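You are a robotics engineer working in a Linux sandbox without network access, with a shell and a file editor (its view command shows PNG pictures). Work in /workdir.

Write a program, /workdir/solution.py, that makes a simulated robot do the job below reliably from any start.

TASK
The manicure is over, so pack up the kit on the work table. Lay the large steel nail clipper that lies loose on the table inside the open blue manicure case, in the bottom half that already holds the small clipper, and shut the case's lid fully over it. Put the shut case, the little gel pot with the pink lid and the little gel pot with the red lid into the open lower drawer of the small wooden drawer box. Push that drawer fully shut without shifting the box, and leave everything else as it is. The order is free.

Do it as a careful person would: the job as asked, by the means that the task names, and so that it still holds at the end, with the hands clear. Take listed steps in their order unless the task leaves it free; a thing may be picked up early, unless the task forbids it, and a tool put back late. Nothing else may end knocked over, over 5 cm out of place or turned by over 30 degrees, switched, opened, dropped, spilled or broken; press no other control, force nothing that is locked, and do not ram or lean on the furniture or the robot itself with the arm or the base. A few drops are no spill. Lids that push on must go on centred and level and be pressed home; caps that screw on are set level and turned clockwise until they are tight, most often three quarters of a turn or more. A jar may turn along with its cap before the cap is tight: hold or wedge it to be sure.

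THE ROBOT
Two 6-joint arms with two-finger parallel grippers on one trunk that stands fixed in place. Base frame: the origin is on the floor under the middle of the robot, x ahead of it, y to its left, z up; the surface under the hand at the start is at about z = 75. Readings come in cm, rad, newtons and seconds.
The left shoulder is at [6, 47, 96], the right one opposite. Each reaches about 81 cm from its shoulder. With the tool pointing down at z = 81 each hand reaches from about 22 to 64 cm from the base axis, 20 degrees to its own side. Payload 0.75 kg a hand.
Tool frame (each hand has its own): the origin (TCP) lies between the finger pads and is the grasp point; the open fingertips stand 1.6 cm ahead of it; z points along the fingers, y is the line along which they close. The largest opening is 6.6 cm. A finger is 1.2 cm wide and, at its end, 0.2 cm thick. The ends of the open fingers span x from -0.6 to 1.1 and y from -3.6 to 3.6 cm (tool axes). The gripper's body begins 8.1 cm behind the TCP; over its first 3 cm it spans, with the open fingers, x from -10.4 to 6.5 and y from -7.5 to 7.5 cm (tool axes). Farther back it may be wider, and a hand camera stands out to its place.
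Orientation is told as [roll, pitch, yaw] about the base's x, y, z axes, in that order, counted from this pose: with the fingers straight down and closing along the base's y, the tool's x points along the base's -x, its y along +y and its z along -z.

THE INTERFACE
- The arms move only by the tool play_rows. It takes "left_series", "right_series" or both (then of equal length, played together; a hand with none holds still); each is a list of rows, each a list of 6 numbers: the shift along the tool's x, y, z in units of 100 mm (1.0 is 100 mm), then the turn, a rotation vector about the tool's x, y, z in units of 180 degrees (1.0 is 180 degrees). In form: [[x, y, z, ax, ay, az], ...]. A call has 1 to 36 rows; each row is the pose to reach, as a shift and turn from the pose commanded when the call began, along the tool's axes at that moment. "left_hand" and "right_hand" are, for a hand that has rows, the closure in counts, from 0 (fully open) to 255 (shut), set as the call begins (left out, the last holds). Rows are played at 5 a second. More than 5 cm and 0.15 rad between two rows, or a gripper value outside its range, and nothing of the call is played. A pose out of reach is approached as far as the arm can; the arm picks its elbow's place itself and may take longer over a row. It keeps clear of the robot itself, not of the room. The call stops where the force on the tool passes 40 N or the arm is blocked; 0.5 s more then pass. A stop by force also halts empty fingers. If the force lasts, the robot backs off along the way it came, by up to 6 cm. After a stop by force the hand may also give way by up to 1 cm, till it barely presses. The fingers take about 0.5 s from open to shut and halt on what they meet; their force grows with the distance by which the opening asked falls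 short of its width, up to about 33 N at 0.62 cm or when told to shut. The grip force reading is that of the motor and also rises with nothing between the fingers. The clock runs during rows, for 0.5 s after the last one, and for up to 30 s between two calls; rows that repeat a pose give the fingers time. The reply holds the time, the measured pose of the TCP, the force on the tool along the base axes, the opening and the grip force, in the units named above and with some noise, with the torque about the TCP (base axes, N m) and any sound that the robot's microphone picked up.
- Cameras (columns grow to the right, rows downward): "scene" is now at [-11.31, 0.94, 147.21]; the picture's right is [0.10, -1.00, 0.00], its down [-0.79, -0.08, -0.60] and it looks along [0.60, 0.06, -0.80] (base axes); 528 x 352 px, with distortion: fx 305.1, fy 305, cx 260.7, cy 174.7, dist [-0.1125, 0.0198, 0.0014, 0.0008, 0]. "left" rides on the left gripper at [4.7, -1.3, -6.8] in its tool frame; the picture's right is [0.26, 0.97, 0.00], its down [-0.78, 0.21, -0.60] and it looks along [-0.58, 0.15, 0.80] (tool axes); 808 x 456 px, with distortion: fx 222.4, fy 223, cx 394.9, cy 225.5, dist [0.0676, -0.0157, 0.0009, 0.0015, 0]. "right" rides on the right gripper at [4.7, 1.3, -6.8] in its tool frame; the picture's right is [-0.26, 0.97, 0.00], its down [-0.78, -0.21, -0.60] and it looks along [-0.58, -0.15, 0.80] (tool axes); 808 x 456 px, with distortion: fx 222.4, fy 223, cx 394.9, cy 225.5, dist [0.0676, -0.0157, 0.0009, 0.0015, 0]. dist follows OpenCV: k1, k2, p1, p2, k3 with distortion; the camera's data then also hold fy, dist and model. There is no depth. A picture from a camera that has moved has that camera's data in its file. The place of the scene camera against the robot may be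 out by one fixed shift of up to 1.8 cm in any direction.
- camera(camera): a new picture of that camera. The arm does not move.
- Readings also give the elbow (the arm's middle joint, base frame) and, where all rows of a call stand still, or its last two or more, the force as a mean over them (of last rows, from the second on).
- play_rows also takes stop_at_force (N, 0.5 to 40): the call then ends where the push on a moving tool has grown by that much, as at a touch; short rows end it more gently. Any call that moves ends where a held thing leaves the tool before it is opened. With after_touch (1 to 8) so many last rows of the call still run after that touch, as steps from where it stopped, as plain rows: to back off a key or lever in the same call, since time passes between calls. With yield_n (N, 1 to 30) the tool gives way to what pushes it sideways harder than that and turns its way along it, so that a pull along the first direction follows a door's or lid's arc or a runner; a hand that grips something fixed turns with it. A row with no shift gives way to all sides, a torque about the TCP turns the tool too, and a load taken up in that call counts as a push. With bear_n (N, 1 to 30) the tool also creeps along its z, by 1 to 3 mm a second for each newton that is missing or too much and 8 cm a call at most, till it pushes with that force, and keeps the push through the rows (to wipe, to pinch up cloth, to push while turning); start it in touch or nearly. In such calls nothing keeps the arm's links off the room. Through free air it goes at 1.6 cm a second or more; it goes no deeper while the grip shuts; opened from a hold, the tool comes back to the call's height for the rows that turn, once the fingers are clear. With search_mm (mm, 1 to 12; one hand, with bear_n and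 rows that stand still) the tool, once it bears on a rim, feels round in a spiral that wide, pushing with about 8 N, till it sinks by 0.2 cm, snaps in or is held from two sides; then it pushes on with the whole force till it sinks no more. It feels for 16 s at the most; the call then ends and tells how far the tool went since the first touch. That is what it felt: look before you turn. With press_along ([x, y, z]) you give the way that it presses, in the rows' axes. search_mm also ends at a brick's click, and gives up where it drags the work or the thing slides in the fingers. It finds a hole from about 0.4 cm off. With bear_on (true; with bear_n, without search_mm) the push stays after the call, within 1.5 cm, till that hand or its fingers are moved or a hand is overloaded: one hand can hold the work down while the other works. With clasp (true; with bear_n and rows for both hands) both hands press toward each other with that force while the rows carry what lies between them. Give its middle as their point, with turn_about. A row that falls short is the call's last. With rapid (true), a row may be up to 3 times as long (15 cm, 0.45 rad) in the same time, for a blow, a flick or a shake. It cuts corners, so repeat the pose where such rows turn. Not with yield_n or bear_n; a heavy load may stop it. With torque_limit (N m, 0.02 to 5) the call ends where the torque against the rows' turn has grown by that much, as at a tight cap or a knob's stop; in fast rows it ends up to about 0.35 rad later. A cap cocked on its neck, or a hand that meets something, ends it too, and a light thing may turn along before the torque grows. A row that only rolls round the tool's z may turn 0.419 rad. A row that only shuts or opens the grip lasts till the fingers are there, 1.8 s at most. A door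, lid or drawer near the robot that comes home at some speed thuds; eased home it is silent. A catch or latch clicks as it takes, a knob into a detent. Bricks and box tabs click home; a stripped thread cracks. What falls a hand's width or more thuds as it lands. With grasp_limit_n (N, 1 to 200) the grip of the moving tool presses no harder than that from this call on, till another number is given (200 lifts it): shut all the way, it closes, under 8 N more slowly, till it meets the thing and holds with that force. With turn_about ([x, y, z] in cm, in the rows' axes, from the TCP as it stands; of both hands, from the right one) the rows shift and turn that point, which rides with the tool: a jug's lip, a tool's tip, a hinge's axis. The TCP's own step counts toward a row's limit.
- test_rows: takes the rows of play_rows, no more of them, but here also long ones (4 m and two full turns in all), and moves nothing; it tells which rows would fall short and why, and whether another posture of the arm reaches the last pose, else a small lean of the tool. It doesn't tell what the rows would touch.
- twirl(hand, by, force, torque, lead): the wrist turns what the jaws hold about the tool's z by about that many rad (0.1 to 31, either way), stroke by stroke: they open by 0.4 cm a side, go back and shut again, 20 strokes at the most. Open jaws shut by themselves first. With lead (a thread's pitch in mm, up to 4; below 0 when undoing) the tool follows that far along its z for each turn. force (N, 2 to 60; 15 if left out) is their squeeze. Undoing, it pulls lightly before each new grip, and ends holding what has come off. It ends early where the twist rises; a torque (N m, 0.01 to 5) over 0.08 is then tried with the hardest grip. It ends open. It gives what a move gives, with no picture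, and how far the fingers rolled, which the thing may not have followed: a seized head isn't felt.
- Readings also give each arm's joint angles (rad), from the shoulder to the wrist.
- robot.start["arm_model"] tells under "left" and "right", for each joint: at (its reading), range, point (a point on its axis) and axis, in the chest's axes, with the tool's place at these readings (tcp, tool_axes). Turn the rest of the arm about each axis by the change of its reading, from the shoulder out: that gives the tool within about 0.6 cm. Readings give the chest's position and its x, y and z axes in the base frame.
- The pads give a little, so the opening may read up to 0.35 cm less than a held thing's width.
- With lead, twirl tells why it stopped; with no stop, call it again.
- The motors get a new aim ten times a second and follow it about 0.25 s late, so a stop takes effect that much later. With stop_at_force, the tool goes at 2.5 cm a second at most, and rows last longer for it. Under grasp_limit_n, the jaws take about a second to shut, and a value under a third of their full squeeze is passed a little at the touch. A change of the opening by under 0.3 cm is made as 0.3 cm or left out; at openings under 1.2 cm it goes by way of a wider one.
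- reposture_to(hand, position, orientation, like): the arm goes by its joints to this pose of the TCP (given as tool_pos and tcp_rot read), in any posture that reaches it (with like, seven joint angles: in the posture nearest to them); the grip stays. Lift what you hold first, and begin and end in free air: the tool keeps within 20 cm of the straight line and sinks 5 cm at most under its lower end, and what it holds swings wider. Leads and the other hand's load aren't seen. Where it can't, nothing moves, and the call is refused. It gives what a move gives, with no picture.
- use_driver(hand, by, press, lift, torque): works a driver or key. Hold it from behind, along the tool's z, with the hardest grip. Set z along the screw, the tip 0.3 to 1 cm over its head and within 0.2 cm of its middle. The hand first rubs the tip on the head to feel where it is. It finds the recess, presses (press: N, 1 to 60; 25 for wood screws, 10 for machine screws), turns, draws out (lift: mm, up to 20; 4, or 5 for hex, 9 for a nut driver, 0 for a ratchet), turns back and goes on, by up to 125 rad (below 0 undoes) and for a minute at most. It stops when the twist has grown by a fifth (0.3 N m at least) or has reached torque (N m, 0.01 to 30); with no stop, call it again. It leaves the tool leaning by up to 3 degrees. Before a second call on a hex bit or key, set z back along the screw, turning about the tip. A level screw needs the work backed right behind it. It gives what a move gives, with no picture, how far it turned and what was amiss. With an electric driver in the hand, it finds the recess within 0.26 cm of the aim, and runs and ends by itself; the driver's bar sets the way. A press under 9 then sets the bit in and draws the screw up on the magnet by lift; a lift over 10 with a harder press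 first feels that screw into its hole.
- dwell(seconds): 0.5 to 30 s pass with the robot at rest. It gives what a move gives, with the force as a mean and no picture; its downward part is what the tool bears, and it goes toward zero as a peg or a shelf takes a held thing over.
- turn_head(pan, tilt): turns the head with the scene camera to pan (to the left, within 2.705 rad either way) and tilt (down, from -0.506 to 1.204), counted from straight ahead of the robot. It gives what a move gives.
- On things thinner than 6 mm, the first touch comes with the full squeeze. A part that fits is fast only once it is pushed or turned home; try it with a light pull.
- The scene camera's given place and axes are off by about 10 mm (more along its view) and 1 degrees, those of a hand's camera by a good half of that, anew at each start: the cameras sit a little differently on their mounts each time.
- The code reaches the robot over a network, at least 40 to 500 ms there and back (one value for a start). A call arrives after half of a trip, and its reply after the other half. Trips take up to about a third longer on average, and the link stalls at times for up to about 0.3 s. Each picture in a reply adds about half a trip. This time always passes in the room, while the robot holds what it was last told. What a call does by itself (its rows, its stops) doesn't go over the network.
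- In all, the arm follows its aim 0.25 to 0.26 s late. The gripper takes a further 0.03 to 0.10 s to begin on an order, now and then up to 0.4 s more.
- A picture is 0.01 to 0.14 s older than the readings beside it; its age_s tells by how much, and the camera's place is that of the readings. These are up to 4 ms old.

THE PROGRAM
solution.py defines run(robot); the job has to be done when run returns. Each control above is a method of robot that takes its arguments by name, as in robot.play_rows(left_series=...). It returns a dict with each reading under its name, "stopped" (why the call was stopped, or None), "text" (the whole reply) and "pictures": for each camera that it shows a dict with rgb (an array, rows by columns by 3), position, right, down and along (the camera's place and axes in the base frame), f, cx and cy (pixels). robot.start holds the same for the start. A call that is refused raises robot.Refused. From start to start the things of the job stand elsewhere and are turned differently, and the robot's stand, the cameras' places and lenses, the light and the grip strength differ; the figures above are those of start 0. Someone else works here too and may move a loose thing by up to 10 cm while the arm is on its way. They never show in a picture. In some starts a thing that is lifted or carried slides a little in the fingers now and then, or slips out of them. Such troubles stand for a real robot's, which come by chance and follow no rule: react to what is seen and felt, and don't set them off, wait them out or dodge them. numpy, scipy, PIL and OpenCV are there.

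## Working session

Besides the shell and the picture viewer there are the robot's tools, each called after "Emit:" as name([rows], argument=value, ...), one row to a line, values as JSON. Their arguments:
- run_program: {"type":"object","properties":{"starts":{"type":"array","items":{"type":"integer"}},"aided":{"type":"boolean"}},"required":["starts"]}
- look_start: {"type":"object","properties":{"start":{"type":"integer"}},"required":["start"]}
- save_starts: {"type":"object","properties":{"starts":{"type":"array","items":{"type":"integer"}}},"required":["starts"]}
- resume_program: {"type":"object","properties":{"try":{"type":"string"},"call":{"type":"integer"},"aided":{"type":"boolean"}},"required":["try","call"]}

Start 0 reads:
clock: 0.0
left_tool_pos: [34.57, 7.54, 100.38]
left_tcp_rot: [0.012, 0.009, -0.002]
left_wrist_force: [-0.7, 0.2, 0.0]
left_moment: [0.05, 0.01, 0.03]
left_opening: 6.59
left_grip_force: 0.0
left_joint angles: [0.944, 0.475, 0.0, 1.082, 0.0, 1.599, 0.942]
left_elbow: [17.19, 31.6, 119.9]
right_tool_pos: [41.32, -26.06, 99.98]
right_tcp_rot: [-0.005, 0.011, 0.002]
right_wrist_force: [0.0, -1.1, 0.2]
right_moment: [-0.06, 0.02, -0.01]
right_opening: 6.59
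right_grip_force: 0.1
right_joint angles: [0.534, 0.194, 0.0, 1.522, 0.0, 1.438, 0.532]
right_elbow: [16.0, -41.11, 124.3]
chest position: [0.02, 0.01, 96.0]
chest axes: [[1.0, -0.0002, 0.0], [0.0002, 1.0, 0.0], [0.0, 0.0, 1.0]]
head pan, tilt: [0.099, 0.922]
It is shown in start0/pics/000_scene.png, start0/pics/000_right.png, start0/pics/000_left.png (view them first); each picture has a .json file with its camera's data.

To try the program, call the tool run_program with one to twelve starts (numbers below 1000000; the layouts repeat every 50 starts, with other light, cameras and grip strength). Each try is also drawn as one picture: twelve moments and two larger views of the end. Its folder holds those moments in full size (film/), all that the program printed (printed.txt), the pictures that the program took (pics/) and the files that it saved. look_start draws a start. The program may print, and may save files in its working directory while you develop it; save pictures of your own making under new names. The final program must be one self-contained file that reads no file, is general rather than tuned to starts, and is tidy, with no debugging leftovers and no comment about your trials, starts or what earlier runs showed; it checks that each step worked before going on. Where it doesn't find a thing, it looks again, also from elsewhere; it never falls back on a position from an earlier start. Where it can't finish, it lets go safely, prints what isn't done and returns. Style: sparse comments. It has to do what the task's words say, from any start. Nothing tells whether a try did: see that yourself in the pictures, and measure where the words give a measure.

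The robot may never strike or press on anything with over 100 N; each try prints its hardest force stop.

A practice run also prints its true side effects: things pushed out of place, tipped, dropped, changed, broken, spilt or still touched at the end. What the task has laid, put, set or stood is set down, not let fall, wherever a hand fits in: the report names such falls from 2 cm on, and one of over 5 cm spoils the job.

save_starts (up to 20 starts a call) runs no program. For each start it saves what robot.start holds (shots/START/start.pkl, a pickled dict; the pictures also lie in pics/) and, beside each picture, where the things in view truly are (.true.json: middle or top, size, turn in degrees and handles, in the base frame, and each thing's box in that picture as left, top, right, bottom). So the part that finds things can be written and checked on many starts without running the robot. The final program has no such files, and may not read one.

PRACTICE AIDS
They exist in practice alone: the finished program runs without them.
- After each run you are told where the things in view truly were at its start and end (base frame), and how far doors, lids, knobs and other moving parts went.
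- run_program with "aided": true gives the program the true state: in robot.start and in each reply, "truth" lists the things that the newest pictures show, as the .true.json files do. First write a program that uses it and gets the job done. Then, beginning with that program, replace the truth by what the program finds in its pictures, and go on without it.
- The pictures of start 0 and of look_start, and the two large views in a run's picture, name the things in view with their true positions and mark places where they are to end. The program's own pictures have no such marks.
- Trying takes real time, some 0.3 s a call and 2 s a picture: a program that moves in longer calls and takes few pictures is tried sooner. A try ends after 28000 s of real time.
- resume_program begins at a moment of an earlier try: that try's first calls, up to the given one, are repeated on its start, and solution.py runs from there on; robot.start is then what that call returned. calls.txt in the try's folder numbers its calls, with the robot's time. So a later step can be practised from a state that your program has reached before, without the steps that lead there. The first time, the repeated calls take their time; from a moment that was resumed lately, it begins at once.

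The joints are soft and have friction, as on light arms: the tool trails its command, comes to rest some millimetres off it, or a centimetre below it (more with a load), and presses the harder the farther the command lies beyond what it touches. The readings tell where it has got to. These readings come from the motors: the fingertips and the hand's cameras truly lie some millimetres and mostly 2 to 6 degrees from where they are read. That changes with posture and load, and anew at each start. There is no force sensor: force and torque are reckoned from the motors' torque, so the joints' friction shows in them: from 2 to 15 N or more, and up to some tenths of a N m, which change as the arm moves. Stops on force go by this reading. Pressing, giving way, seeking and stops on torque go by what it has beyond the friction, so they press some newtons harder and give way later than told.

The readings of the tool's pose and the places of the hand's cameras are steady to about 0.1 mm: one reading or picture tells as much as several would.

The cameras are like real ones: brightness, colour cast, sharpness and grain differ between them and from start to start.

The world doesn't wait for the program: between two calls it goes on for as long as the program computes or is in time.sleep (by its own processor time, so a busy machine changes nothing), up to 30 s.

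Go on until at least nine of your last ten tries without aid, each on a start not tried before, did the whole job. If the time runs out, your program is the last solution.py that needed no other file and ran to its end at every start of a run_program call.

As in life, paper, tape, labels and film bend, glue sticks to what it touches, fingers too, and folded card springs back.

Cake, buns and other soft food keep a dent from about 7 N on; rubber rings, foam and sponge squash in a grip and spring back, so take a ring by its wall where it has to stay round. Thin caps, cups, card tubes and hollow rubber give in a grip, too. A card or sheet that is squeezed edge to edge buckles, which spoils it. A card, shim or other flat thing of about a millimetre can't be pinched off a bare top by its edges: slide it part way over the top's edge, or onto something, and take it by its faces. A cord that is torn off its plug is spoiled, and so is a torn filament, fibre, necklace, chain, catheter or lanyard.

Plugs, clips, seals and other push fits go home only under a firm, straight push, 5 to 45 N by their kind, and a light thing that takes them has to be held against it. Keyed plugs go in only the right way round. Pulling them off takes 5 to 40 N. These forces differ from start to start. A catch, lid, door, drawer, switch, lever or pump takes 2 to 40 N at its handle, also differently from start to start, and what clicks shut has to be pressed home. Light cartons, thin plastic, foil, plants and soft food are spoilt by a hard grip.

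```bash
cd /workdir; ls -laR . | head -50; cat start0/pics/*.json; nproc; free -g; python3 -c "import cv2, scipy, numpy; print(cv2.__version__, scipy.__version__, numpy.__version__)"; python3 --version; pip list 2>/dev/null
```

```text
.:
total 16
drwxr-xr-x  4 agent agent 4096 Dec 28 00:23 .
drwxr-xr-x 22 root  root  4096 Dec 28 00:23 ..
drwxr-xr-x  2 agent agent 4096 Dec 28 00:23 pics
drwxr-xr-x  3 agent agent 4096 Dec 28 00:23 start0

./pics:
total 8
drwxr-xr-x 2 agent agent 4096 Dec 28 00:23 .
drwxr-xr-x 4 agent agent 4096 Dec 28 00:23 ..

./start0:
total 12
drwxr-xr-x 3 agent agent 4096 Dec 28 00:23 .
drwxr-xr-x 4 agent agent 4096 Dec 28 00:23 ..
drwxr-xr-x 2 agent agent 4096 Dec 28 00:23 pics

./start0/pics:
total 1252
drwxr-xr-x 2 agent agent   4096 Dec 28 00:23 .
drwxr-xr-x 3 agent agent   4096 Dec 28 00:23 ..
-rw-r--r-- 1 agent agent    272 Jan  1  1970 000_left.json
-rw-r--r-- 1 agent agent 532625 Jan  1  1970 000_left.png
-rw-r--r-- 1 agent agent    275 Jan  1  1970 000_right.json
-rw-r--r-- 1 agent agent 472599 Jan  1  1970 000_right.png
-rw-r--r-- 1 agent agent    274 Jan  1  1970 000_scene.json
-rw-r--r-- 1 agent agent 247766 Jan  1  1970 000_scene.png
{"position": [29.96, 6.23, 107.13], "right": [-0.2554, 0.9667, 0.0137], "down": [0.7809, 0.1979, 0.5924], "along": [0.5701, 0.162, -0.8055], "f": 222.4, "cx": 394.9, "cy": 225.5, "fy": 223.0, "dist": [0.0676, -0.0157, 0.0009, 0.0015, 0], "model": "radial", "age_s": 0.122}{"position": [36.65, -24.81, 106.8], "right": [0.2545, 0.967, -0.0082], "down": [0.7819, -0.2007, 0.5903], "along": [0.5692, -0.1565, -0.8072], "f": 222.4, "cx": 394.9, "cy": 225.5, "fy": 223.0, "dist": [0.0676, -0.0157, 0.0009, 0.0015, 0], "model": "radial", "age_s": 0.121}{"position": [-11.31, 0.94, 147.21], "right": [0.0986, -0.9951, 0.0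], "down": [-0.7925, -0.0785, -0.6048], "along": [0.6018, 0.0596, -0.7964], "f": 305.1, "cx": 260.7, "cy": 174.7, "fy": 305.0, "dist": [-0.1125, 0.0198, 0.0014, 0.0008, 0], "model": "radial", "age_s": 0.138}2
               total        used        free      shared  buff/cache   available
Mem:               3           0           3           0           0           3
Swap:              0           0           0
4.12.0 1.16.1 2.3.5
Python 3.13.15
```

View /workdir/start0/pics/000_scene.png

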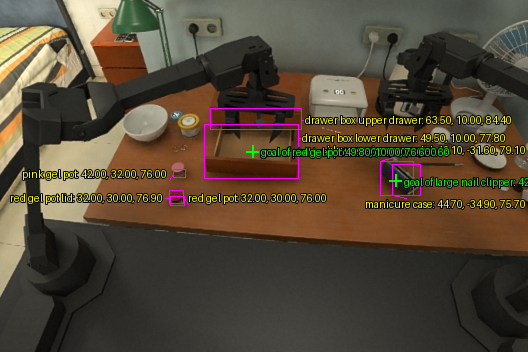

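View /workdir/start0/pics/000_right.png

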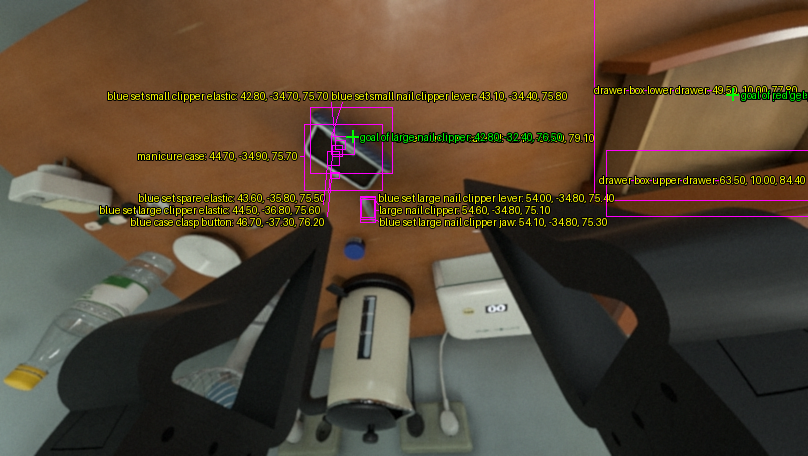

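View /workdir/start0/pics/000_left.png

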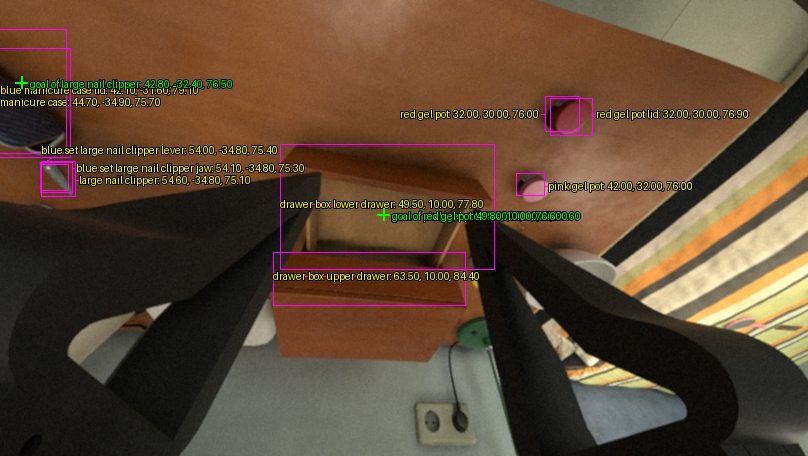

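Emit:
save_starts(starts=[0,1,2,3,4,5,6,7,8,9,10,11,12,13,14,15,16,17,18,19])

```text
shots/0: start.pkl, pics/000_scene.true.json, pics/000_right.true.json, pics/000_left.true.json
shots/1: start.pkl, pics/000_scene.true.json, pics/000_right.true.json, pics/000_left.true.json
shots/2: start.pkl, pics/000_scene.true.json, pics/000_right.true.json, pics/000_left.true.json
shots/3: start.pkl, pics/000_scene.true.json, pics/000_right.true.json, pics/000_left.true.json
shots/4: start.pkl, pics/000_scene.true.json, pics/000_right.true.json, pics/000_left.true.json
shots/5: start.pkl, pics/000_scene.true.json, pics/000_right.true.json, pics/000_left.true.json
shots/6: start.pkl, pics/000_scene.true.json, pics/000_right.true.json, pics/000_left.true.json
shots/7: start.pkl, pics/000_scene.true.json, pics/000_right.true.json, pics/000_left.true.json
shots/8: start.pkl, pics/000_scene.true.json, pics/000_right.true.json, pics/000_left.true.json
shots/9: start.pkl, pics/000_scene.true.json, pics/000_right.true.json, pics/000_left.true.json
shots/10: start.pkl, pics/000_scene.true.json, pics/000_right.true.json, pics/000_left.true.json
shots/11: start.pkl, pics/000_scene.true.json, pics/000_right.true.json, pics/000_left.true.json
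shots/12: start.pkl, pics/000_scene.true.json, pics/000_right.true.json, pics/000_left.true.json
shots/13: start.pkl, pics/000_scene.true.json, pics/000_right.true.json, pics/000_left.true.json
shots/14: start.pkl, pics/000_scene.true.json, pics/000_right.true.json, pics/000_left.true.json
shots/15: start.pkl, pics/000_scene.true.json, pics/000_right.true.json, pics/000_left.true.json
shots/16: start.pkl, pics/000_scene.true.json, pics/000_right.true.json, pics/000_left.true.json
shots/17: start.pkl, pics/000_scene.true.json, pics/000_right.true.json, pics/000_left.true.json
shots/18: start.pkl, pics/000_scene.true.json, pics/000_right.true.json, pics/000_left.true.json
shots/19: start.pkl, pics/000_scene.true.json, pics/000_right.true.json, pics/000_left.true.json
```

Emit:
look_start(start=1)

```text
clock: 0.0
left_tool_pos: [36.48, 20.43, 96.06]
left_tcp_rot: [0.007, 0.009, -0.002]
left_wrist_force: [0.0, 0.1, 0.0]
left_moment: [0.02, 0.04, -0.01]
left_opening: 6.6
left_grip_force: 0.1
left_joint angles: [0.717, 0.199, 0.0, 1.648, 0.0, 1.307, 0.716]
left_elbow: [14.91, 39.29, 124.22]
right_tool_pos: [34.13, -9.27, 101.72]
right_tcp_rot: [-0.01, 0.009, 0.002]
right_wrist_force: [0.0, -0.2, 0.6]
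right_moment: [0.04, -0.03, -0.01]
right_opening: 6.6
right_grip_force: 0.1
right_joint angles: [0.93, 0.408, 0.0, 1.147, 0.002, 1.602, 0.927]
right_elbow: [16.42, -33.1, 121.22]
chest position: [-0.01, -0.01, 96.0]
chest axes: [[1.0, -0.0002, 0.0], [0.0002, 1.0, 0.0], [0.0, 0.0, 1.0]]
head pan, tilt: [-0.218, 0.841]
pictures: runs/002_start1/pics/000_scene.png, runs/002_start1/pics/000_right.png, runs/002_start1/pics/000_left.png
```

Emit:
save_starts(starts=[20,21,22,23,24,25,26,27,28,29,30,31,32,33,34,35,36,37,38,39])

```text
shots/20: start.pkl, pics/000_scene.true.json, pics/000_right.true.json, pics/000_left.true.json
shots/21: start.pkl, pics/000_scene.true.json, pics/000_right.true.json, pics/000_left.true.json
shots/22: start.pkl, pics/000_scene.true.json, pics/000_right.true.json, pics/000_left.true.json
shots/23: start.pkl, pics/000_scene.true.json, pics/000_right.true.json, pics/000_left.true.json
shots/24: start.pkl, pics/000_scene.true.json, pics/000_right.true.json, pics/000_left.true.json
shots/25: start.pkl, pics/000_scene.true.json, pics/000_right.true.json, pics/000_left.true.json
shots/26: start.pkl, pics/000_scene.true.json, pics/000_right.true.json, pics/000_left.true.json
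shots/27: start.pkl, pics/000_scene.true.json, pics/000_right.true.json, pics/000_left.true.json
shots/28: start.pkl, pics/000_scene.true.json, pics/000_right.true.json, pics/000_left.true.json
shots/29: start.pkl, pics/000_scene.true.json, pics/000_right.true.json, pics/000_left.true.json
shots/30: start.pkl, pics/000_scene.true.json, pics/000_right.true.json, pics/000_left.true.json
shots/31: start.pkl, pics/000_scene.true.json, pics/000_right.true.json, pics/000_left.true.json
shots/32: start.pkl, pics/000_scene.true.json, pics/000_right.true.json, pics/000_left.true.json
shots/33: start.pkl, pics/000_scene.true.json, pics/000_right.true.json, pics/000_left.true.json
shots/34: start.pkl, pics/000_scene.true.json, pics/000_right.true.json, pics/000_left.true.json
shots/35: start.pkl, pics/000_scene.true.json, pics/000_right.true.json, pics/000_left.true.json
shots/36: start.pkl, pics/000_scene.true.json, pics/000_right.true.json, pics/000_left.true.json
shots/37: start.pkl, pics/000_scene.true.json, pics/000_right.true.json, pics/000_left.true.json
shots/38: start.pkl, pics/000_scene.true.json, pics/000_right.true.json, pics/000_left.true.json
shots/39: start.pkl, pics/000_scene.true.json, pics/000_right.true.json, pics/000_left.true.json
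```

```bash
cd /workdir; ls shots/0 shots/0/pics; python3 -c "
import json
for c in ['scene','right']:
    d=json.load(open(f'shots/0/pics/000_{c}.true.json'))
    print(type(d))
    for k in (d if isinstance(d,list) else d.items()): print(k)
"
python3 -c "
import pickle
d=pickle.load(open('shots/0/start.pkl','rb'))
for k,v in d.items():
    if k=='pictures':
        for c,p in v.items(): print(c,{kk:(vv if kk!='rgb' else vv.shape) for kk,vv in p.items()})
    else: print(k,repr(v))
"
```

```text
shots/0:
pics
start.pkl

shots/0/pics:
000_left.json
000_left.png
000_left.true.json
000_right.json
000_right.png
000_right.true.json
000_scene.json
000_scene.png
000_scene.true.json
<class 'dict'>
('time_s', 0.0)
('things', [{'name': 'large nail clipper', 'centre': [54.6, -34.8, 75.1], 'size': [5.2, 1.3, 0.2], 'yaw': -179.0, 'tilt': 0, 'foot_top_z': [75.0, 75.2]}, {'name': 'manicure case', 'centre': [44.7, -34.9, 75.7], 'size': [10.5, 6.0, 1.0], 'yaw': 39.0, 'tilt': 4, 'foot_top_z': [75.0, 76.4], 'box': [392, 164, 420, 195]}, {'name': 'blue manicure case lid', 'centre': [42.1, -31.6, 79.1], 'handles': [[42.2, -31.7, 82.0]], 'moves': 'turns', 'axis': [-0.78, -0.62, 0.0], 'pivot': [42.8, -32.4, 76.0], 'now': 92.3, 'shut_open': [0.0, 180.0], 'box': [380, 161, 413, 195]}, {'name': 'inside of the drawer box lower drawer', 'top': [49.8, 10.0, 76.6], 'size': [20.8, 12.0], 'yaw': -90.0}, {'name': 'pink gel pot', 'centre': [42.0, 32.0, 76.0], 'size': [3.8, 3.8, 2.1], 'yaw': -90.0, 'tilt': 0, 'foot_top_z': [75.0, 77.1], 'box': [173, 169, 185, 177]}, {'name': 'red gel pot', 'centre': [32.0, 30.0, 76.0], 'size': [3.8, 3.8, 2.1], 'yaw': -90.0, 'tilt': 0, 'foot_top_z': [75.0, 77.1], 'box': [170, 196, 184, 205]}, {'name': 'drawer box lower drawer', 'centre': [49.5, 10.0, 77.8], 'handles': [[43.0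, 22.8, 78.6], [43.0, -2.8, 78.6]], 'moves': 'slides', 'axis': [-1.0, 0.0, 0.0], 'now': 14.0, 'shut_open': [0.0, 14.5], 'box': [204, 124, 298, 178]}, {'name': 'blue set small nail clipper lever', 'centre': [43.1, -34.4, 75.8], 'handles': [[42.0, -35.4, 75.7]], 'moves': 'turns', 'axis': [-0.62, 0.78, -0.06], 'pivot': [44.1, -33.7, 75.9], 'now': -0.0, 'shut_open': [0.0, 174.0]}, {'name': 'blue set small clipper elastic', 'centre': [42.8, -34.7, 75.7], 'moves': 'slides', 'axis': [-0.04, 0.05, 1.0], 'now': 0.24, 'shut_open': [0.0, 0.6]}, {'name': 'blue set spare elastic', 'centre': [43.6, -35.8, 75.5], 'moves': 'slides', 'axis': [-0.04, 0.05, 1.0], 'now': -0.0, 'shut_open': [0.0, 0.6]}, {'name': 'blue set large clipper elastic', 'centre': [44.5, -36.8, 75.6], 'moves': 'slides', 'axis': [-0.04, 0.05, 1.0], 'now': -0.0, 'shut_open': [0.0, 0.6]}, {'name': 'blue case clasp button', 'centre': [46.7, -37.3, 76.2], 'handles': [[46.9, -37.6, 76.2]], 'moves': 'slides', 'axis': [-0.62, 0.78, -0.06], 'now': -0.0, 'shut_open': [0.0, 0.2]}, {'name': 'blue set large nail clipper lever', 'centre': [54.0, -34.8, 75.4], 'handles': [[55.7, -34.8, 75.3]], 'moves': 'turns', 'axis': [0.01, -1.0, 0.0], 'pivot': [52.5, -34.8, 75.5], 'now': -0.0, 'shut_open': [0.0, 174.0]}, {'name': 'blue set large nail clipper jaw', 'centre': [54.1, -34.8, 75.3], 'moves': 'turns', 'axis': [0.01, -1.0, 0.0], 'pivot': [56.4, -34.8, 75.1], 'now': -0.0, 'shut_open': [0.0, 2.0]}, {'name': 'red gel pot lid', 'centre': [32.0, 30.0, 76.9], 'size': [3.8, 3.8, 1.0], 'yaw': -90.0, 'tilt': 0, 'foot_top_z': [76.3, 77.4], 'box': [169, 190, 183, 203]}, {'name': 'drawer box upper drawer', 'centre': [63.5, 10.0, 84.4], 'handles': [[57.0, 22.8, 85.1], [57.0, -2.8, 85.1]], 'moves': 'slides', 'axis': [-1.0, 0.0, 0.0], 'now': 0.0, 'shut_open':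 [0.0, 14.5], 'box': [210, 108, 301, 129]}])
<class 'dict'>
('time_s', 0.0)
('things', [{'name': 'large nail clipper', 'centre': [54.6, -34.8, 75.1], 'size': [5.2, 1.3, 0.2], 'yaw': -179.0, 'tilt': 0, 'foot_top_z': [75.0, 75.2], 'box': [360, 196, 375, 222]}, {'name': 'manicure case', 'centre': [44.7, -34.9, 75.7], 'size': [10.5, 6.0, 1.0], 'yaw': 39.0, 'tilt': 4, 'foot_top_z': [75.0, 76.4], 'box': [304, 124, 382, 190]}, {'name': 'blue manicure case lid', 'centre': [42.1, -31.6, 79.1], 'handles': [[42.2, -31.7, 82.0]], 'moves': 'turns', 'axis': [-0.78, -0.62, 0.0], 'pivot': [42.8, -32.4, 76.0], 'now': 92.3, 'shut_open': [0.0, 180.0], 'box': [310, 107, 392, 173]}, {'name': 'inside of the drawer box lower drawer', 'top': [49.8, 10.0, 76.6], 'size': [20.8, 12.0], 'yaw': -90.0}, {'name': 'pink gel pot', 'centre': [42.0, 32.0, 76.0], 'size': [3.8, 3.8, 2.1], 'yaw': -90.0, 'tilt': 0, 'foot_top_z': [75.0, 77.1]}, {'name': 'red gel pot', 'centre': [32.0, 30.0, 76.0], 'size': [3.8, 3.8, 2.1], 'yaw': -90.0, 'tilt': 0, 'foot_top_z': [75.0, 77.1]}, {'name': 'drawer box lower drawer', 'centre': [49.5, 10.0, 77.8], 'handles': [[43.0, 22.8, 78.6], [43.0, -2.8, 78.6]], 'moves': 'slides', 'axis': [-1.0, 0.0, 0.0], 'now': 14.0, 'shut_open': [0.0, 14.5], 'box': [594, -17, 853, 200]}, {'name': 'blue set small nail clipper lever', 'centre': [43.1, -34.4, 75.8], 'handles': [[42.0, -35.4, 75.7]], 'moves': 'turns', 'axis': [-0.62, 0.78, -0.06], 'pivot': [44.1, -33.7, 75.9], 'now': -0.0, 'shut_open': [0.0, 174.0], 'box': [331, 136, 354, 154]}, {'name': 'blue set small clipper elastic', 'centre': [42.8, -34.7, 75.7], 'moves': 'slides', 'axis': [-0.04, 0.05, 1.0], 'now': 0.24, 'shut_open': [0.0, 0.6], 'box': [335, 140, 345, 149]}, {'name': 'blue set spare elastic', 'centre': [43.6, -35.8, 75.5], 'moves':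 'slides', 'axis': [-0.04, 0.05, 1.0], 'now': -0.0, 'shut_open': [0.0, 0.6], 'box': [332, 145, 342, 156]}, {'name': 'blue set large clipper elastic', 'centre': [44.5, -36.8, 75.6], 'moves': 'slides', 'axis': [-0.04, 0.05, 1.0], 'now': -0.0, 'shut_open': [0.0, 0.6], 'box': [327, 151, 339, 165]}, {'name': 'blue case clasp button', 'centre': [46.7, -37.3, 76.2], 'handles': [[46.9, -37.6, 76.2]], 'moves': 'slides', 'axis': [-0.62, 0.78, -0.06], 'now': -0.0, 'shut_open': [0.0, 0.2], 'box': [331, 172, 339, 178]}, {'name': 'blue set large nail clipper lever', 'centre': [54.0, -34.8, 75.4], 'handles': [[55.7, -34.8, 75.3]], 'moves': 'turns', 'axis': [0.01, -1.0, 0.0], 'pivot': [52.5, -34.8, 75.5], 'now': -0.0, 'shut_open': [0.0, 174.0], 'box': [361, 199, 374, 217]}, {'name': 'blue set large nail clipper jaw', 'centre': [54.1, -34.8, 75.3], 'moves': 'turns', 'axis': [0.01, -1.0, 0.0], 'pivot': [56.4, -34.8, 75.1], 'now': -0.0, 'shut_open': [0.0, 2.0], 'box': [360, 197, 375, 219]}, {'name': 'red gel pot lid', 'centre': [32.0, 30.0, 76.9], 'size': [3.8, 3.8, 1.0], 'yaw': -90.0, 'tilt': 0, 'foot_top_z': [76.3, 77.4]}, {'name': 'drawer box upper drawer', 'centre': [63.5, 10.0, 84.4], 'handles': [[57.0, 22.8, 85.1], [57.0, -2.8, 85.1]], 'moves': 'slides', 'axis': [-1.0, 0.0, 0.0], 'now': 0.0, 'shut_open': [0.0, 14.5], 'box': [606, 150, 853, 216]}])
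stopped None
text 'clock: 0.0\nleft_tool_pos: [34.57, 7.54, 100.38]\nleft_tcp_rot: [0.012, 0.009, -0.002]\nleft_wrist_force: [-0.7, 0.2, 0.0]\nleft_moment: [0.05, 0.01, 0.03]\nleft_opening: 6.59\nleft_grip_force: 0.0\nleft_joint angles: [0.944, 0.475, 0.0, 1.082, 0.0, 1.599, 0.942]\nleft_elbow: [17.19, 31.6, 119.9]\nright_tool_pos: [41.32, -26.06, 99.98]\nright_tcp_rot: [-0.005, 0.011, 0.002]\nright_wrist_force: [0.0, -1.1, 0.2]\nright_moment: [-0.06, 0.02, -0.01]\nright_opening: 6.59\nright_grip_force: 0.1\nright_joint angles: [0.534, 0.194, 0.0, 1.522, 0.0, 1.438, 0.532]\nright_elbow: [16.0, -41.11, 124.3]\nchest position: [0.02, 0.01, 96.0]\nchest axes: [[1.0, -0.0002, 0.0], [0.0002, 1.0, 0.0], [0.0, 0.0, 1.0]]\nhead pan, tilt: [0.099, 0.922]'
clock 0.0
left_tool_pos [34.57, 7.54, 100.38]
left_tcp_rot [0.012, 0.009, -0.002]
left_wrist_force [-0.7, 0.2, 0.0]
left_moment [0.05, 0.01, 0.03]
left_opening 6.59
left_grip_force 0.0
left_joint angles [0.944, 0.475, 0.0, 1.082, 0.0, 1.599, 0.942]
left_elbow [17.19, 31.6, 119.9]
right_tool_pos [41.32, -26.06, 99.98]
right_tcp_rot [-0.005, 0.011, 0.002]
right_wrist_force [0.0, -1.1, 0.2]
right_moment [-0.06, 0.02, -0.01]
right_opening 6.59
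right_grip_force 0.1
right_joint angles [0.534, 0.194, 0.0, 1.522, 0.0, 1.438, 0.532]
right_elbow [16.0, -41.11, 124.3]
chest position [0.02, 0.01, 96.0]
chest axes [[1.0, -0.0002, 0.0], [0.0002, 1.0, 0.0], [0.0, 0.0, 1.0]]
head pan, tilt [0.099, 0.922]
scene {'position': array([-11.31,   0.94, 147.21]), 'right': array([ 0.0986, -0.9951,  0.    ]), 'down': array([-0.7925, -0.0785, -0.6048]), 'along': array([ 0.6018,  0.0596, -0.7964]), 'f': 305.1, 'cx': 260.7, 'cy': 174.7, 'fy': 305.0, 'dist': array([-0.1125,  0.0198,  0.0014,  0.0008,  0.    ]), 'model': 'radial', 'age_s': 0.138, 'rgb': (352, 528, 3)}
right {'position': array([ 36.65, -24.81, 106.8 ]), 'right': array([ 0.2545,  0.967 , -0.0082]), 'down': array([ 0.7819, -0.2007,  0.5903]), 'along': array([ 0.5692, -0.1565, -0.8072]), 'f': 222.4, 'cx': 394.9, 'cy': 225.5, 'fy': 223.0, 'dist': array([ 0.0676, -0.0157,  0.0009,  0.0015,  0.    ]), 'model': 'radial', 'age_s': 0.121, 'rgb': (456, 808, 3)}
left {'position': array([ 29.96,   6.23, 107.13]), 'right': array([-0.2554,  0.9667,  0.0137]), 'down': array([0.7809, 0.1979, 0.5924]), 'along': array([ 0.5701,  0.162 , -0.8055]), 'f': 222.4, 'cx': 394.9, 'cy': 225.5, 'fy': 223.0, 'dist': array([ 0.0676, -0.0157,  0.0009,  0.0015,  0.    ]), 'model': 'radial', 'age_s': 0.122, 'rgb': (456, 808, 3)}
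arm_model {'left': {'at': [0.9437, 0.47525, 0.0, 1.08263, 0.00087, 1.59907, 0.94195], 'range': [[-3.05433, 3.05433], [-1.81514, 1.22173], [0.0, 0.0], [0.03491, 3.10669], [-3.05433, 3.05433], [-1.8326, 2.19911], [-3.05433, 3.05433]], 'point': [[6.0, 47.0, -4.8], [6.0, 47.0, 0.0], [6.0, 47.0, 0.0], [17.16, 31.6, 23.95], [28.9, 15.4, 24.21], [34.77, 7.31, 24.33], [34.66, 7.43, 13.86]], 'axis': [[0.0, 0.0, -1.0], [0.8097, 0.5868, 0.0], [0.0, 0.0, 0.0], [0.8097, 0.5868, 0.0], [-0.5868, 0.8097, -0.0128], [0.8097, 0.5868, -0.0008], [0.0097, -0.012, 0.9999]], 'slides': [False, False, False, False, False, False, False], 'tcp': [34.58, 7.55, 4.36], 'tool_axes': [[-1.0, 0.0009, 0.0089], [0.001, 0.9999, 0.012], [-0.0089, 0.012, -0.9999]]}, 'right': {'at': [0.53459, 0.19426, 0.0, 1.52123, 0.0007, 1.43867, 0.53198], 'range': [[-3.05433, 3.05433], [-1.81514, 1.22173], [0.0, 0.0], [0.03491, 3.10669], [-3.05433, 3.05433], [-1.8326, 2.19911], [-3.05433, 3.05433]], 'point': [[6.0, -47.0, -4.81], [6.0, -47.0, 0.0], [6.0, -47.0, 0.0], [16.01, -41.07, 28.29], [33.04, -30.99, 25.4], [41.56, -25.95, 23.96], [41.44, -26.01, 13.49]], 'axis': [[0.0, 0.0, 1.0], [-0.5095, 0.8605, 0.0], [0.0, 0.0, 0.0], [-0.5095, 0.8605, 0.0], [0.8515, 0.5042, -0.1442], [-0.5094, 0.8605, 0.0007], [-0.0112, -0.0058, -0.9999]], 'slides': [False, False, False, False, False, False, False], 'tcp': [41.34, -26.06, 3.99], 'tool_axes': [[-0.9999, -0.0017, 0.0104], [-0.0018, 1.0, -0.0058], [-0.0104, -0.0058, -0.9999]]}}
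```

Emit:
save_starts(starts=[40,41,42,43,44,45,46,47,48,49])

```text
shots/40: start.pkl, pics/000_scene.true.json, pics/000_right.true.json, pics/000_left.true.json
shots/41: start.pkl, pics/000_scene.true.json, pics/000_right.true.json, pics/000_left.true.json
shots/42: start.pkl, pics/000_scene.true.json, pics/000_right.true.json, pics/000_left.true.json
shots/43: start.pkl, pics/000_scene.true.json, pics/000_right.true.json, pics/000_left.true.json
shots/44: start.pkl, pics/000_scene.true.json, pics/000_right.true.json, pics/000_left.true.json
shots/45: start.pkl, pics/000_scene.true.json, pics/000_right.true.json, pics/000_left.true.json
shots/46: start.pkl, pics/000_scene.true.json, pics/000_right.true.json, pics/000_left.true.json
shots/47: start.pkl, pics/000_scene.true.json, pics/000_right.true.json, pics/000_left.true.json
shots/48: start.pkl, pics/000_scene.true.json, pics/000_right.true.json, pics/000_left.true.json
shots/49: start.pkl, pics/000_scene.true.json, pics/000_right.true.json, pics/000_left.true.json
```

```bash
cd /workdir; mkdir -p dev; cat > dev/lay.py <<'E'
import json,pickle,numpy as np
def things(s):
    T={}
    for c in ['scene','right','left']:
        for t in json.load(open(f'/workdir/shots/{s}/pics/000_{c}.true.json'))['things']:
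            T[t['name']]=t
    return T
if __name__=='__main__':
  names=set()
  for s in range(40):
    T=things(s); names|=set(T)
    d=pickle.load(open(f'/workdir/shots/{s}/start.pkl','rb'))
    g=lambda n,k:T.get(n,{}).get(k)
    print(s,'clip',g('large nail clipper','centre'),g('large nail clipper','yaw'),'case',g('manicure case','centre'),g('manicure case','yaw'),g('manicure case','tilt'),'lid',g('blue manicure case lid','now'),'dr',g('inside of the drawer box lower drawer','top'),g('inside of the drawer box lower drawer','yaw'),g('drawer box lower drawer','now'),'pink',g('pink gel pot','centre'),'red',g('red gel pot','centre'))
  print(names)
E
python3 dev/lay.py
```

```text
0 clip [54.6, -34.8, 75.1] -179.0 case [44.7, -34.9, 75.7] 39.0 4 lid 92.3 dr [49.8, 10.0, 76.6] -90.0 14.0 pink [42.0, 32.0, 76.0] red [32.0, 30.0, 76.0]
1 clip [44.0, -33.6, 75.1] 159.0 case [43.8, -10.9, 75.7] 32.0 4 lid 92.3 dr [44.8, 15.0, 76.6] -90.0 14.0 pink [37.0, 37.0, 76.0] red [27.0, 35.0, 76.0]
2 clip [25.1, -23.0, 75.1] 47.0 case [46.5, -15.4, 75.7] -175.0 4 lid 92.3 dr [44.8, 20.0, 76.6] -90.0 14.0 pink [37.0, 42.0, 76.0] red [27.0, 40.0, 76.0]
3 clip [33.3, -29.8, 75.1] 129.0 case [45.6, -18.0, 75.7] 50.0 4 lid 92.3 dr [49.8, 10.0, 76.6] -90.0 14.0 pink [42.0, 32.0, 76.0] red [32.0, 30.0, 76.0]
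4 clip None None case [27.2, -3.6, 75.7] 170.0 4 lid 92.3 dr [44.8, 20.0, 76.6] -90.0 14.0 pink None red [27.0, 40.0, 76.0]
5 clip [34.7, -39.7, 75.1] 95.0 case [46.3, -25.6, 75.7] 7.0 4 lid 92.3 dr [44.8, 10.0, 76.6] -90.0 14.0 pink [37.0, 32.0, 76.0] red [27.0, 30.0, 76.0]
6 clip [25.7, -26.6, 75.1] -35.0 case [41.7, -10.2, 75.7] -73.0 4 lid 92.3 dr [44.8, 20.0, 76.6] -90.0 14.0 pink [37.0, 42.0, 76.0] red [27.0, 40.0, 76.0]
7 clip [35.5, -34.3, 75.1] -13.0 case [39.1, -25.0, 75.7] 34.0 4 lid 92.3 dr [49.8, 15.0, 76.6] -90.0 14.0 pink [42.0, 37.0, 76.0] red [32.0, 35.0, 76.0]
8 clip None None case [38.9, -14.5, 75.7] 74.0 4 lid 92.3 dr [49.8, 20.0, 76.6] -90.0 14.0 pink [42.0, 42.0, 76.0] red [32.0, 40.0, 76.0]
9 clip [28.6, -27.9, 75.1] -142.0 case [40.8, -23.7, 75.7] -2.0 4 lid 92.3 dr [39.8, 15.0, 76.6] -90.0 14.0 pink [32.0, 37.0, 76.0] red [22.0, 35.0, 76.0]
10 clip [34.2, -26.0, 75.1] -20.0 case [47.7, -21.1, 75.7] -79.0 4 lid 92.3 dr [44.8, 10.0, 76.6] -90.0 14.0 pink [37.0, 32.0, 76.0] red [27.0, 30.0, 76.0]
11 clip [40.0, -24.6, 75.1] 121.0 case [25.2, -19.8, 75.7] -147.0 4 lid 92.3 dr [44.8, 15.0, 76.6] -90.0 14.0 pink [37.0, 37.0, 76.0] red [27.0, 35.0, 76.0]
12 clip [34.5, -29.7, 75.1] -99.0 case [51.6, -9.8, 75.7] 37.0 4 lid 92.3 dr [49.8, 15.0, 76.6] -90.0 14.0 pink [42.0, 37.0, 76.0] red [32.0, 35.0, 76.0]
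13 clip [44.1, -25.9, 75.1] -23.0 case [35.4, -26.0, 75.7] -101.0 4 lid 92.3 dr [39.8, 10.0, 76.6] -90.0 14.0 pink [32.0, 32.0, 76.0] red [22.0, 30.0, 76.0]
14 clip [36.2, -31.6, 75.1] 174.0 case [37.0, -12.9, 75.7] 31.0 4 lid 92.3 dr [44.8, 15.0, 76.6] -90.0 14.0 pink [37.0, 37.0, 76.0] red [27.0, 35.0, 76.0]
15 clip None None case [44.4, 0.7, 75.6] 174.0 2 lid 93.1 dr [44.8, 15.0, 76.6] -90.0 14.0 pink [37.0, 37.0, 76.0] red [27.0, 35.0, 76.0]
16 clip [39.7, -43.5, 75.1] -73.0 case [39.6, -22.3, 75.7] 34.0 4 lid 92.3 dr [49.8, 15.0, 76.6] -90.0 14.0 pink [42.0, 37.0, 76.0] red [32.0, 35.0, 76.0]
17 clip [30.5, -42.1, 75.1] -39.0 case [30.8, -18.1, 75.7] 164.0 4 lid 92.3 dr [39.8, 15.0, 76.6] -90.0 14.0 pink [32.0, 37.0, 76.0] red None
18 clip [37.2, -34.1, 75.1] 174.0 case [46.6, -17.5, 75.7] -72.0 4 lid 92.3 dr [44.8, 15.0, 76.6] -90.0 14.0 pink [37.0, 37.0, 76.0] red [27.0, 35.0, 76.0]
19 clip [54.7, -31.4, 75.1] -2.0 case [53.2, -17.4, 75.7] 172.0 4 lid 92.3 dr [49.8, 10.0, 76.6] -90.0 14.0 pink [42.0, 32.0, 76.0] red [32.0, 30.0, 76.0]
20 clip [36.4, -37.9, 75.1] -177.0 case [43.7, -2.9, 75.7] 151.0 4 lid 92.3 dr [44.8, 15.0, 76.6] -90.0 14.0 pink [37.0, 37.0, 76.0] red [27.0, 35.0, 76.0]
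21 clip [45.1, -32.2, 75.1] 173.0 case [28.9, -29.6, 75.7] -111.0 4 lid 92.3 dr [44.8, 10.0, 76.6] -90.0 14.0 pink [37.0, 32.0, 76.0] red [27.0, 30.0, 76.0]
22 clip [32.9, -22.1, 75.1] -92.0 case [50.2, -11.4, 75.7] -142.0 4 lid 92.3 dr [44.8, 10.0, 76.6] -90.0 14.0 pink [37.0, 32.0, 76.0] red [27.0, 30.0, 76.0]
23 clip [56.5, -27.5, 75.1] 25.0 case [37.5, -26.1, 75.7] 96.0 4 lid 92.3 dr [49.8, 10.0, 76.6] -90.0 14.0 pink [42.0, 32.0, 76.0] red [32.0, 30.0, 76.0]
24 clip None None case [48.4, -5.8, 75.7] -49.0 4 lid 92.3 dr [49.8, 15.0, 76.6] -90.0 14.0 pink [42.0, 37.0, 76.0] red [32.0, 35.0, 76.0]
25 clip [37.6, -31.1, 75.1] -61.0 case [33.7, -21.0, 75.7] -87.0 4 lid 92.3 dr [54.8, 15.0, 76.6] -90.0 14.0 pink [47.0, 37.0, 76.0] red [37.0, 35.0, 76.0]
26 clip [41.1, -29.2, 75.1] 11.0 case [27.3, -6.7, 75.7] -156.0 4 lid 92.3 dr [44.8, 15.0, 76.6] -90.0 14.0 pink [37.0, 37.0, 76.0] red [27.0, 35.0, 76.0]
27 clip [41.2, -26.1, 75.1] 146.0 case [49.3, -4.3, 75.7] -178.0 4 lid 92.3 dr [44.8, 15.0, 76.6] -90.0 14.0 pink [37.0, 37.0, 76.0] red [27.0, 35.0, 76.0]
28 clip [37.9, -31.9, 75.1] 69.0 case [35.6, 0.4, 75.7] 127.0 4 lid 92.3 dr [39.8, 20.0, 76.6] -90.0 14.0 pink [32.0, 42.0, 76.0] red None
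29 clip [43.4, -30.0, 75.1] -105.0 case [36.0, -14.4, 75.7] 135.0 4 lid 92.3 dr [44.8, 20.0, 76.6] -90.0 14.0 pink [37.0, 42.0, 76.0] red [27.0, 40.0, 76.0]
30 clip [46.3, -35.4, 75.1] -96.0 case [45.0, -15.6, 75.7] -119.0 4 lid 92.3 dr [44.8, 10.0, 76.6] -90.0 14.0 pink [37.0, 32.0, 76.0] red [27.0, 30.0, 76.0]
31 clip [42.6, -35.4, 75.1] 92.0 case [53.2, -6.0, 75.7] 124.0 4 lid 92.3 dr [49.8, 20.0, 76.6] -90.0 14.0 pink [42.0, 42.0, 76.0] red [32.0, 40.0, 76.0]
32 clip [44.6, -29.3, 75.1] -27.0 case [48.2, -14.0, 75.7] -70.0 4 lid 92.3 dr [44.8, 15.0, 76.6] -90.0 14.0 pink [37.0, 37.0, 76.0] red [27.0, 35.0, 76.0]
33 clip [37.6, -40.1, 75.1] -38.0 case [37.4, -27.0, 75.7] 28.0 4 lid 92.3 dr [49.8, 10.0, 76.6] -90.0 14.0 pink [42.0, 32.0, 76.0] red [32.0, 30.0, 76.0]
34 clip [36.1, -42.3, 75.1] -28.0 case [31.2, -7.5, 75.7] -164.0 4 lid 92.3 dr [44.8, 15.0, 76.6] -90.0 14.0 pink [37.0, 37.0, 76.0] red [27.0, 35.0, 76.0]
35 clip None None case [49.9, -9.9, 75.7] 169.0 4 lid 92.3 dr [44.8, 20.0, 76.6] -90.0 14.0 pink [37.0, 42.0, 76.0] red [27.0, 40.0, 76.0]
36 clip [41.7, -43.0, 75.1] 99.0 case [46.8, -16.7, 75.7] -9.0 4 lid 92.3 dr [44.8, 15.0, 76.6] -90.0 14.0 pink [37.0, 37.0, 76.0] red [27.0, 35.0, 76.0]
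37 clip [44.1, -14.9, 75.1] 38.0 case [40.8, -4.8, 75.7] 43.0 4 lid 92.3 dr [49.8, 15.0, 76.6] -90.0 14.0 pink [42.0, 37.0, 76.0] red [32.0, 35.0, 76.0]
38 clip [49.2, -25.6, 75.1] 102.0 case [38.6, -14.4, 75.7] -92.0 4 lid 92.3 dr [44.8, 10.0, 76.6] -90.0 14.0 pink [37.0, 32.0, 76.0] red [27.0, 30.0, 76.0]
39 clip [22.7, -36.0, 75.1] 168.0 case [36.3, -23.0, 75.7] 154.0 4 lid 92.3 dr [39.8, 15.0, 76.6] -90.0 14.0 pink [32.0, 37.0, 76.0] red [22.0, 35.0, 76.0]
{'inside of the drawer box lower drawer', 'silver ring', 'blue set file elastic', 'drawer box lower drawer', 'gold ring', 'blue set tweezers elastic', 'blue set small clipper elastic', 'pink gel pot lid', 'small drawer box', 'body butter jar', 'lid', 'blue set small nail clipper lever', 'blue set large nail clipper jaw', 'blue set large clipper elastic', 'drawer box upper drawer', 'blue set large nail clipper lever', 'blue set ear pick elastic', 'large nail clipper', 'blue set spare elastic', 'blue set pusher elastic', 'red gel pot lid', 'blue set small nail clipper jaw', 'blue manicure case lid', 'manicure case', 'red gel pot', 'small nail clipper', 'pink gel pot', 'blue case clasp button'}
```

```bash
cd /workdir; cat > dev/mont.py <<'E'
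import cv2,numpy as np,pickle,sys
def mont(ims,cols):
    h,w=ims[0].shape[:2]
    while len(ims)%cols: ims.append(np.zeros_like(ims[0]))
    return np.vstack([np.hstack(ims[i:i+cols]) for i in range(0,len(ims),cols)])
if __name__=='__main__':
  for k in range(0,50,12):
    ims=[]
    for s in range(k,min(50,k+12)):
        d=pickle.load(open(f'/workdir/shots/{s}/start.pkl','rb'))
        im=d['pictures']['scene']['rgb'][:,:,::-1].copy()
        cv2.putText(im,str(s),(5,340),0,0.8,(0,255,255),2)
        ims.append(im)
    cv2.imwrite(f'/workdir/dev/m{k}.png',mont(ims,3))
E
python3 dev/mont.py; python3 - <<'E'
import sys; sys.path.insert(0,'/workdir/dev')
from lay import things
seen={}
for s in range(50):
    for n,t in things(s).items():
        if n not in seen: seen[n]=1; print(s,t)
for s in range(40,50):
    T=things(s)
    g=lambda n,k:T.get(n,{}).get(k)
    print(s,'clip',g('large nail clipper','centre'),g('large nail clipper','yaw'),'case',g('manicure case','centre'),g('manicure case','yaw'),g('manicure case','tilt'),'lid',g('blue manicure case lid','now'),'dr',g('inside of the drawer box lower drawer','top'),g('inside of the drawer box lower drawer','yaw'),g('drawer box lower drawer','now'),'pink',g('pink gel pot','centre'),'red',g('red gel pot','centre'))
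E
```

```text
0 {'name': 'large nail clipper', 'centre': [54.6, -34.8, 75.1], 'size': [5.2, 1.3, 0.2], 'yaw': -179.0, 'tilt': 0, 'foot_top_z': [75.0, 75.2], 'box': [41, 161, 75, 196]}
0 {'name': 'manicure case', 'centre': [44.7, -34.9, 75.7], 'size': [10.5, 6.0, 1.0], 'yaw': 39.0, 'tilt': 4, 'foot_top_z': [75.0, 76.4], 'box': [-29, 48, 70, 157]}
0 {'name': 'blue manicure case lid', 'centre': [42.1, -31.6, 79.1], 'handles': [[42.2, -31.7, 82.0]], 'moves': 'turns', 'axis': [-0.78, -0.62, 0.0], 'pivot': [42.8, -32.4, 76.0], 'now': 92.3, 'shut_open': [0.0, 180.0], 'box': [-52, 29, 66, 153]}
0 {'name': 'inside of the drawer box lower drawer', 'top': [49.8, 10.0, 76.6], 'size': [20.8, 12.0], 'yaw': -90.0}
0 {'name': 'pink gel pot', 'centre': [42.0, 32.0, 76.0], 'size': [3.8, 3.8, 2.1], 'yaw': -90.0, 'tilt': 0, 'foot_top_z': [75.0, 77.1], 'box': [516, 173, 544, 195]}
0 {'name': 'red gel pot', 'centre': [32.0, 30.0, 76.0], 'size': [3.8, 3.8, 2.1], 'yaw': -90.0, 'tilt': 0, 'foot_top_z': [75.0, 77.1], 'box': [545, 96, 579, 131]}
0 {'name': 'drawer box lower drawer', 'centre': [49.5, 10.0, 77.8], 'handles': [[43.0, 22.8, 78.6], [43.0, -2.8, 78.6]], 'moves': 'slides', 'axis': [-1.0, 0.0, 0.0], 'now': 14.0, 'shut_open': [0.0, 14.5], 'box': [280, 144, 494, 269]}
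0 {'name': 'blue set small nail clipper lever', 'centre': [43.1, -34.4, 75.8], 'handles': [[42.0, -35.4, 75.7]], 'moves': 'turns', 'axis': [-0.62, 0.78, -0.06], 'pivot': [44.1, -33.7, 75.9], 'now': -0.0, 'shut_open': [0.0, 174.0]}
0 {'name': 'blue set small clipper elastic', 'centre': [42.8, -34.7, 75.7], 'moves': 'slides', 'axis': [-0.04, 0.05, 1.0], 'now': 0.24, 'shut_open': [0.0, 0.6]}
0 {'name': 'blue set spare elastic', 'centre': [43.6, -35.8, 75.5], 'moves': 'slides', 'axis': [-0.04, 0.05, 1.0], 'now': -0.0, 'shut_open': [0.0, 0.6]}
0 {'name': 'blue set large clipper elastic', 'centre': [44.5, -36.8, 75.6], 'moves': 'slides', 'axis': [-0.04, 0.05, 1.0], 'now': -0.0, 'shut_open': [0.0, 0.6]}
0 {'name': 'blue case clasp button', 'centre': [46.7, -37.3, 76.2], 'handles': [[46.9, -37.6, 76.2]], 'moves': 'slides', 'axis': [-0.62, 0.78, -0.06], 'now': -0.0, 'shut_open': [0.0, 0.2]}
0 {'name': 'blue set large nail clipper lever', 'centre': [54.0, -34.8, 75.4], 'handles': [[55.7, -34.8, 75.3]], 'moves': 'turns', 'axis': [0.01, -1.0, 0.0], 'pivot': [52.5, -34.8, 75.5], 'now': -0.0, 'shut_open': [0.0, 174.0], 'box': [41, 164, 68, 190]}
0 {'name': 'blue set large nail clipper jaw', 'centre': [54.1, -34.8, 75.3], 'moves': 'turns', 'axis': [0.01, -1.0, 0.0], 'pivot': [56.4, -34.8, 75.1], 'now': -0.0, 'shut_open': [0.0, 2.0], 'box': [40, 162, 72, 192]}
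0 {'name': 'red gel pot lid', 'centre': [32.0, 30.0, 76.9], 'size': [3.8, 3.8, 1.0], 'yaw': -90.0, 'tilt': 0, 'foot_top_z': [76.3, 77.4], 'box': [550, 98, 592, 135]}
0 {'name': 'drawer box upper drawer', 'centre': [63.5, 10.0, 84.4], 'handles': [[57.0, 22.8, 85.1], [57.0, -2.8, 85.1]], 'moves': 'slides', 'axis': [-1.0, 0.0, 0.0], 'now': 0.0, 'shut_open': [0.0, 14.5], 'box': [273, 252, 465, 305]}
1 {'name': 'pink gel pot lid', 'centre': [37.0, 37.0, 76.9], 'size': [3.8, 3.8, 1.0], 'yaw': -90.0, 'tilt': 0, 'foot_top_z': [76.3, 77.4], 'box': [503, 122, 542, 160]}
1 {'name': 'blue set small nail clipper jaw', 'centre': [42.1, -10.3, 75.7], 'moves': 'turns', 'axis': [-0.53, 0.84, -0.06], 'pivot': [40.4, -11.5, 75.5], 'now': -0.0, 'shut_open': [0.0, 2.0]}
1 {'name': 'small nail clipper', 'centre': [41.7, -10.6, 75.5], 'size': [4.8, 1.0, 0.2], 'yaw': 32.0, 'tilt': 4, 'foot_top_z': [75.3, 75.6]}
2 {'name': 'blue set ear pick elastic', 'centre': [47.0, -19.4, 79.9], 'moves': 'slides', 'axis': [-0.08, 0.99, 0.1], 'now': -0.0, 'shut_open': [0.0, 0.6]}
2 {'name': 'blue set tweezers elastic', 'centre': [47.0, -19.3, 78.8], 'moves': 'slides', 'axis': [-0.08, 0.99, 0.1], 'now': -0.0, 'shut_open': [0.0, 0.6]}
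2 {'name': 'blue set file elastic', 'centre': [46.9, -19.1, 77.5], 'moves': 'slides', 'axis': [-0.08, 0.99, 0.1], 'now': -0.0, 'shut_open': [0.0, 0.6]}
2 {'name': 'small drawer box', 'centre': [61.0, 20.0, 82.1], 'size': [27.0, 19.0, 14.2], 'yaw': -90.0, 'tilt': 0, 'foot_top_z': [75.0, 89.2], 'box': [39, 120, 450, 361]}
3 {'name': 'silver ring', 'centre': [52.1, 33.1, 75.2], 'size': [2.6, 2.3, 0.5], 'yaw': -90.0, 'tilt': 0, 'foot_top_z': [74.9, 75.5], 'box': [461, 234, 473, 243]}
4 {'name': 'lid', 'centre': [54.5, 42.5, 79.8], 'size': [7.2, 7.2, 1.0], 'yaw': -70.0, 'tilt': 0, 'foot_top_z': [79.3, 80.3], 'box': [364, 175, 407, 216]}
6 {'name': 'blue set pusher elastic', 'centre': [45.6, -8.8, 81.0], 'moves': 'slides', 'axis': [-0.95, -0.28, 0.1], 'now': -0.0, 'shut_open': [0.0, 0.6]}
15 {'name': 'gold ring', 'centre': [46.0, 40.7, 75.2], 'size': [2.6, 2.3, 0.5], 'yaw': -90.0, 'tilt': 0, 'foot_top_z': [74.9, 75.5], 'box': [429, 128, 443, 143]}
15 {'name': 'body butter jar', 'centre': [54.5, 37.5, 77.5], 'size': [6.4, 6.4, 4.9], 'yaw': -70.0, 'tilt': 0, 'foot_top_z': [75.0, 79.9], 'box': [385, 166, 421, 184]}
42 {'name': 'ear pick', 'centre': [64.5, -10.0, 75.1], 'size': [6.3, 0.4, 0.1], 'yaw': -106.0, 'tilt': 0, 'foot_top_z': [75.0, 75.1]}
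40 clip None None case [37.8, -8.5, 75.7] -60.0 4 lid 92.3 dr [49.8, 15.0, 76.6] -90.0 14.0 pink [42.0, 37.0, 76.0] red [32.0, 35.0, 76.0]
41 clip [40.5, -17.6, 75.1] -56.0 case [50.8, -16.4, 75.7] 122.0 4 lid 92.3 dr [44.8, 15.0, 76.6] -90.0 14.0 pink [37.0, 37.0, 76.0] red [27.0, 35.0, 76.0]
42 clip [41.9, -39.0, 75.1] -95.0 case [48.2, -20.0, 75.7] 55.0 4 lid 92.3 dr [49.8, 15.0, 76.6] -90.0 14.0 pink [42.0, 37.0, 76.0] red [32.0, 35.0, 76.0]
43 clip [25.5, -22.2, 75.1] -10.0 case [33.0, -3.4, 75.7] -177.0 4 lid 92.3 dr [44.8, 15.0, 76.6] -90.0 14.0 pink [37.0, 37.0, 76.0] red [27.0, 35.0, 76.0]
44 clip None None case [40.2, -12.7, 75.7] 15.0 4 lid 92.3 dr [59.8, 20.0, 76.6] -90.0 14.0 pink [52.0, 42.0, 76.0] red [42.0, 40.0, 76.0]
45 clip [59.3, -19.5, 75.1] 128.0 case [33.2, -10.4, 75.7] -131.0 4 lid 92.3 dr [54.8, 15.0, 76.6] -90.0 14.0 pink [47.0, 37.0, 76.0] red [37.0, 35.0, 76.0]
46 clip None None case [42.5, -24.4, 75.7] 15.0 4 lid 92.3 dr [39.8, 15.0, 76.6] -90.0 14.0 pink [32.0, 37.0, 76.0] red [22.0, 35.0, 76.0]
47 clip [29.3, -32.6, 75.1] -58.0 case [51.4, -21.6, 75.7] 28.0 4 lid 92.3 dr [44.8, 10.0, 76.6] -90.0 14.0 pink [37.0, 32.0, 76.0] red [27.0, 30.0, 76.0]
48 clip [45.8, -33.5, 75.1] 138.0 case [37.2, -19.4, 75.7] -99.0 4 lid 92.3 dr [44.8, 15.0, 76.6] -90.0 14.0 pink [37.0, 37.0, 76.0] red [27.0, 35.0, 76.0]
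49 clip [31.3, -35.3, 75.1] 101.0 case [38.3, -34.1, 75.7] -71.0 4 lid 92.3 dr [44.8, 10.0, 76.6] -90.0 14.0 pink [37.0, 32.0, 76.0] red [27.0, 30.0, 76.0]
```

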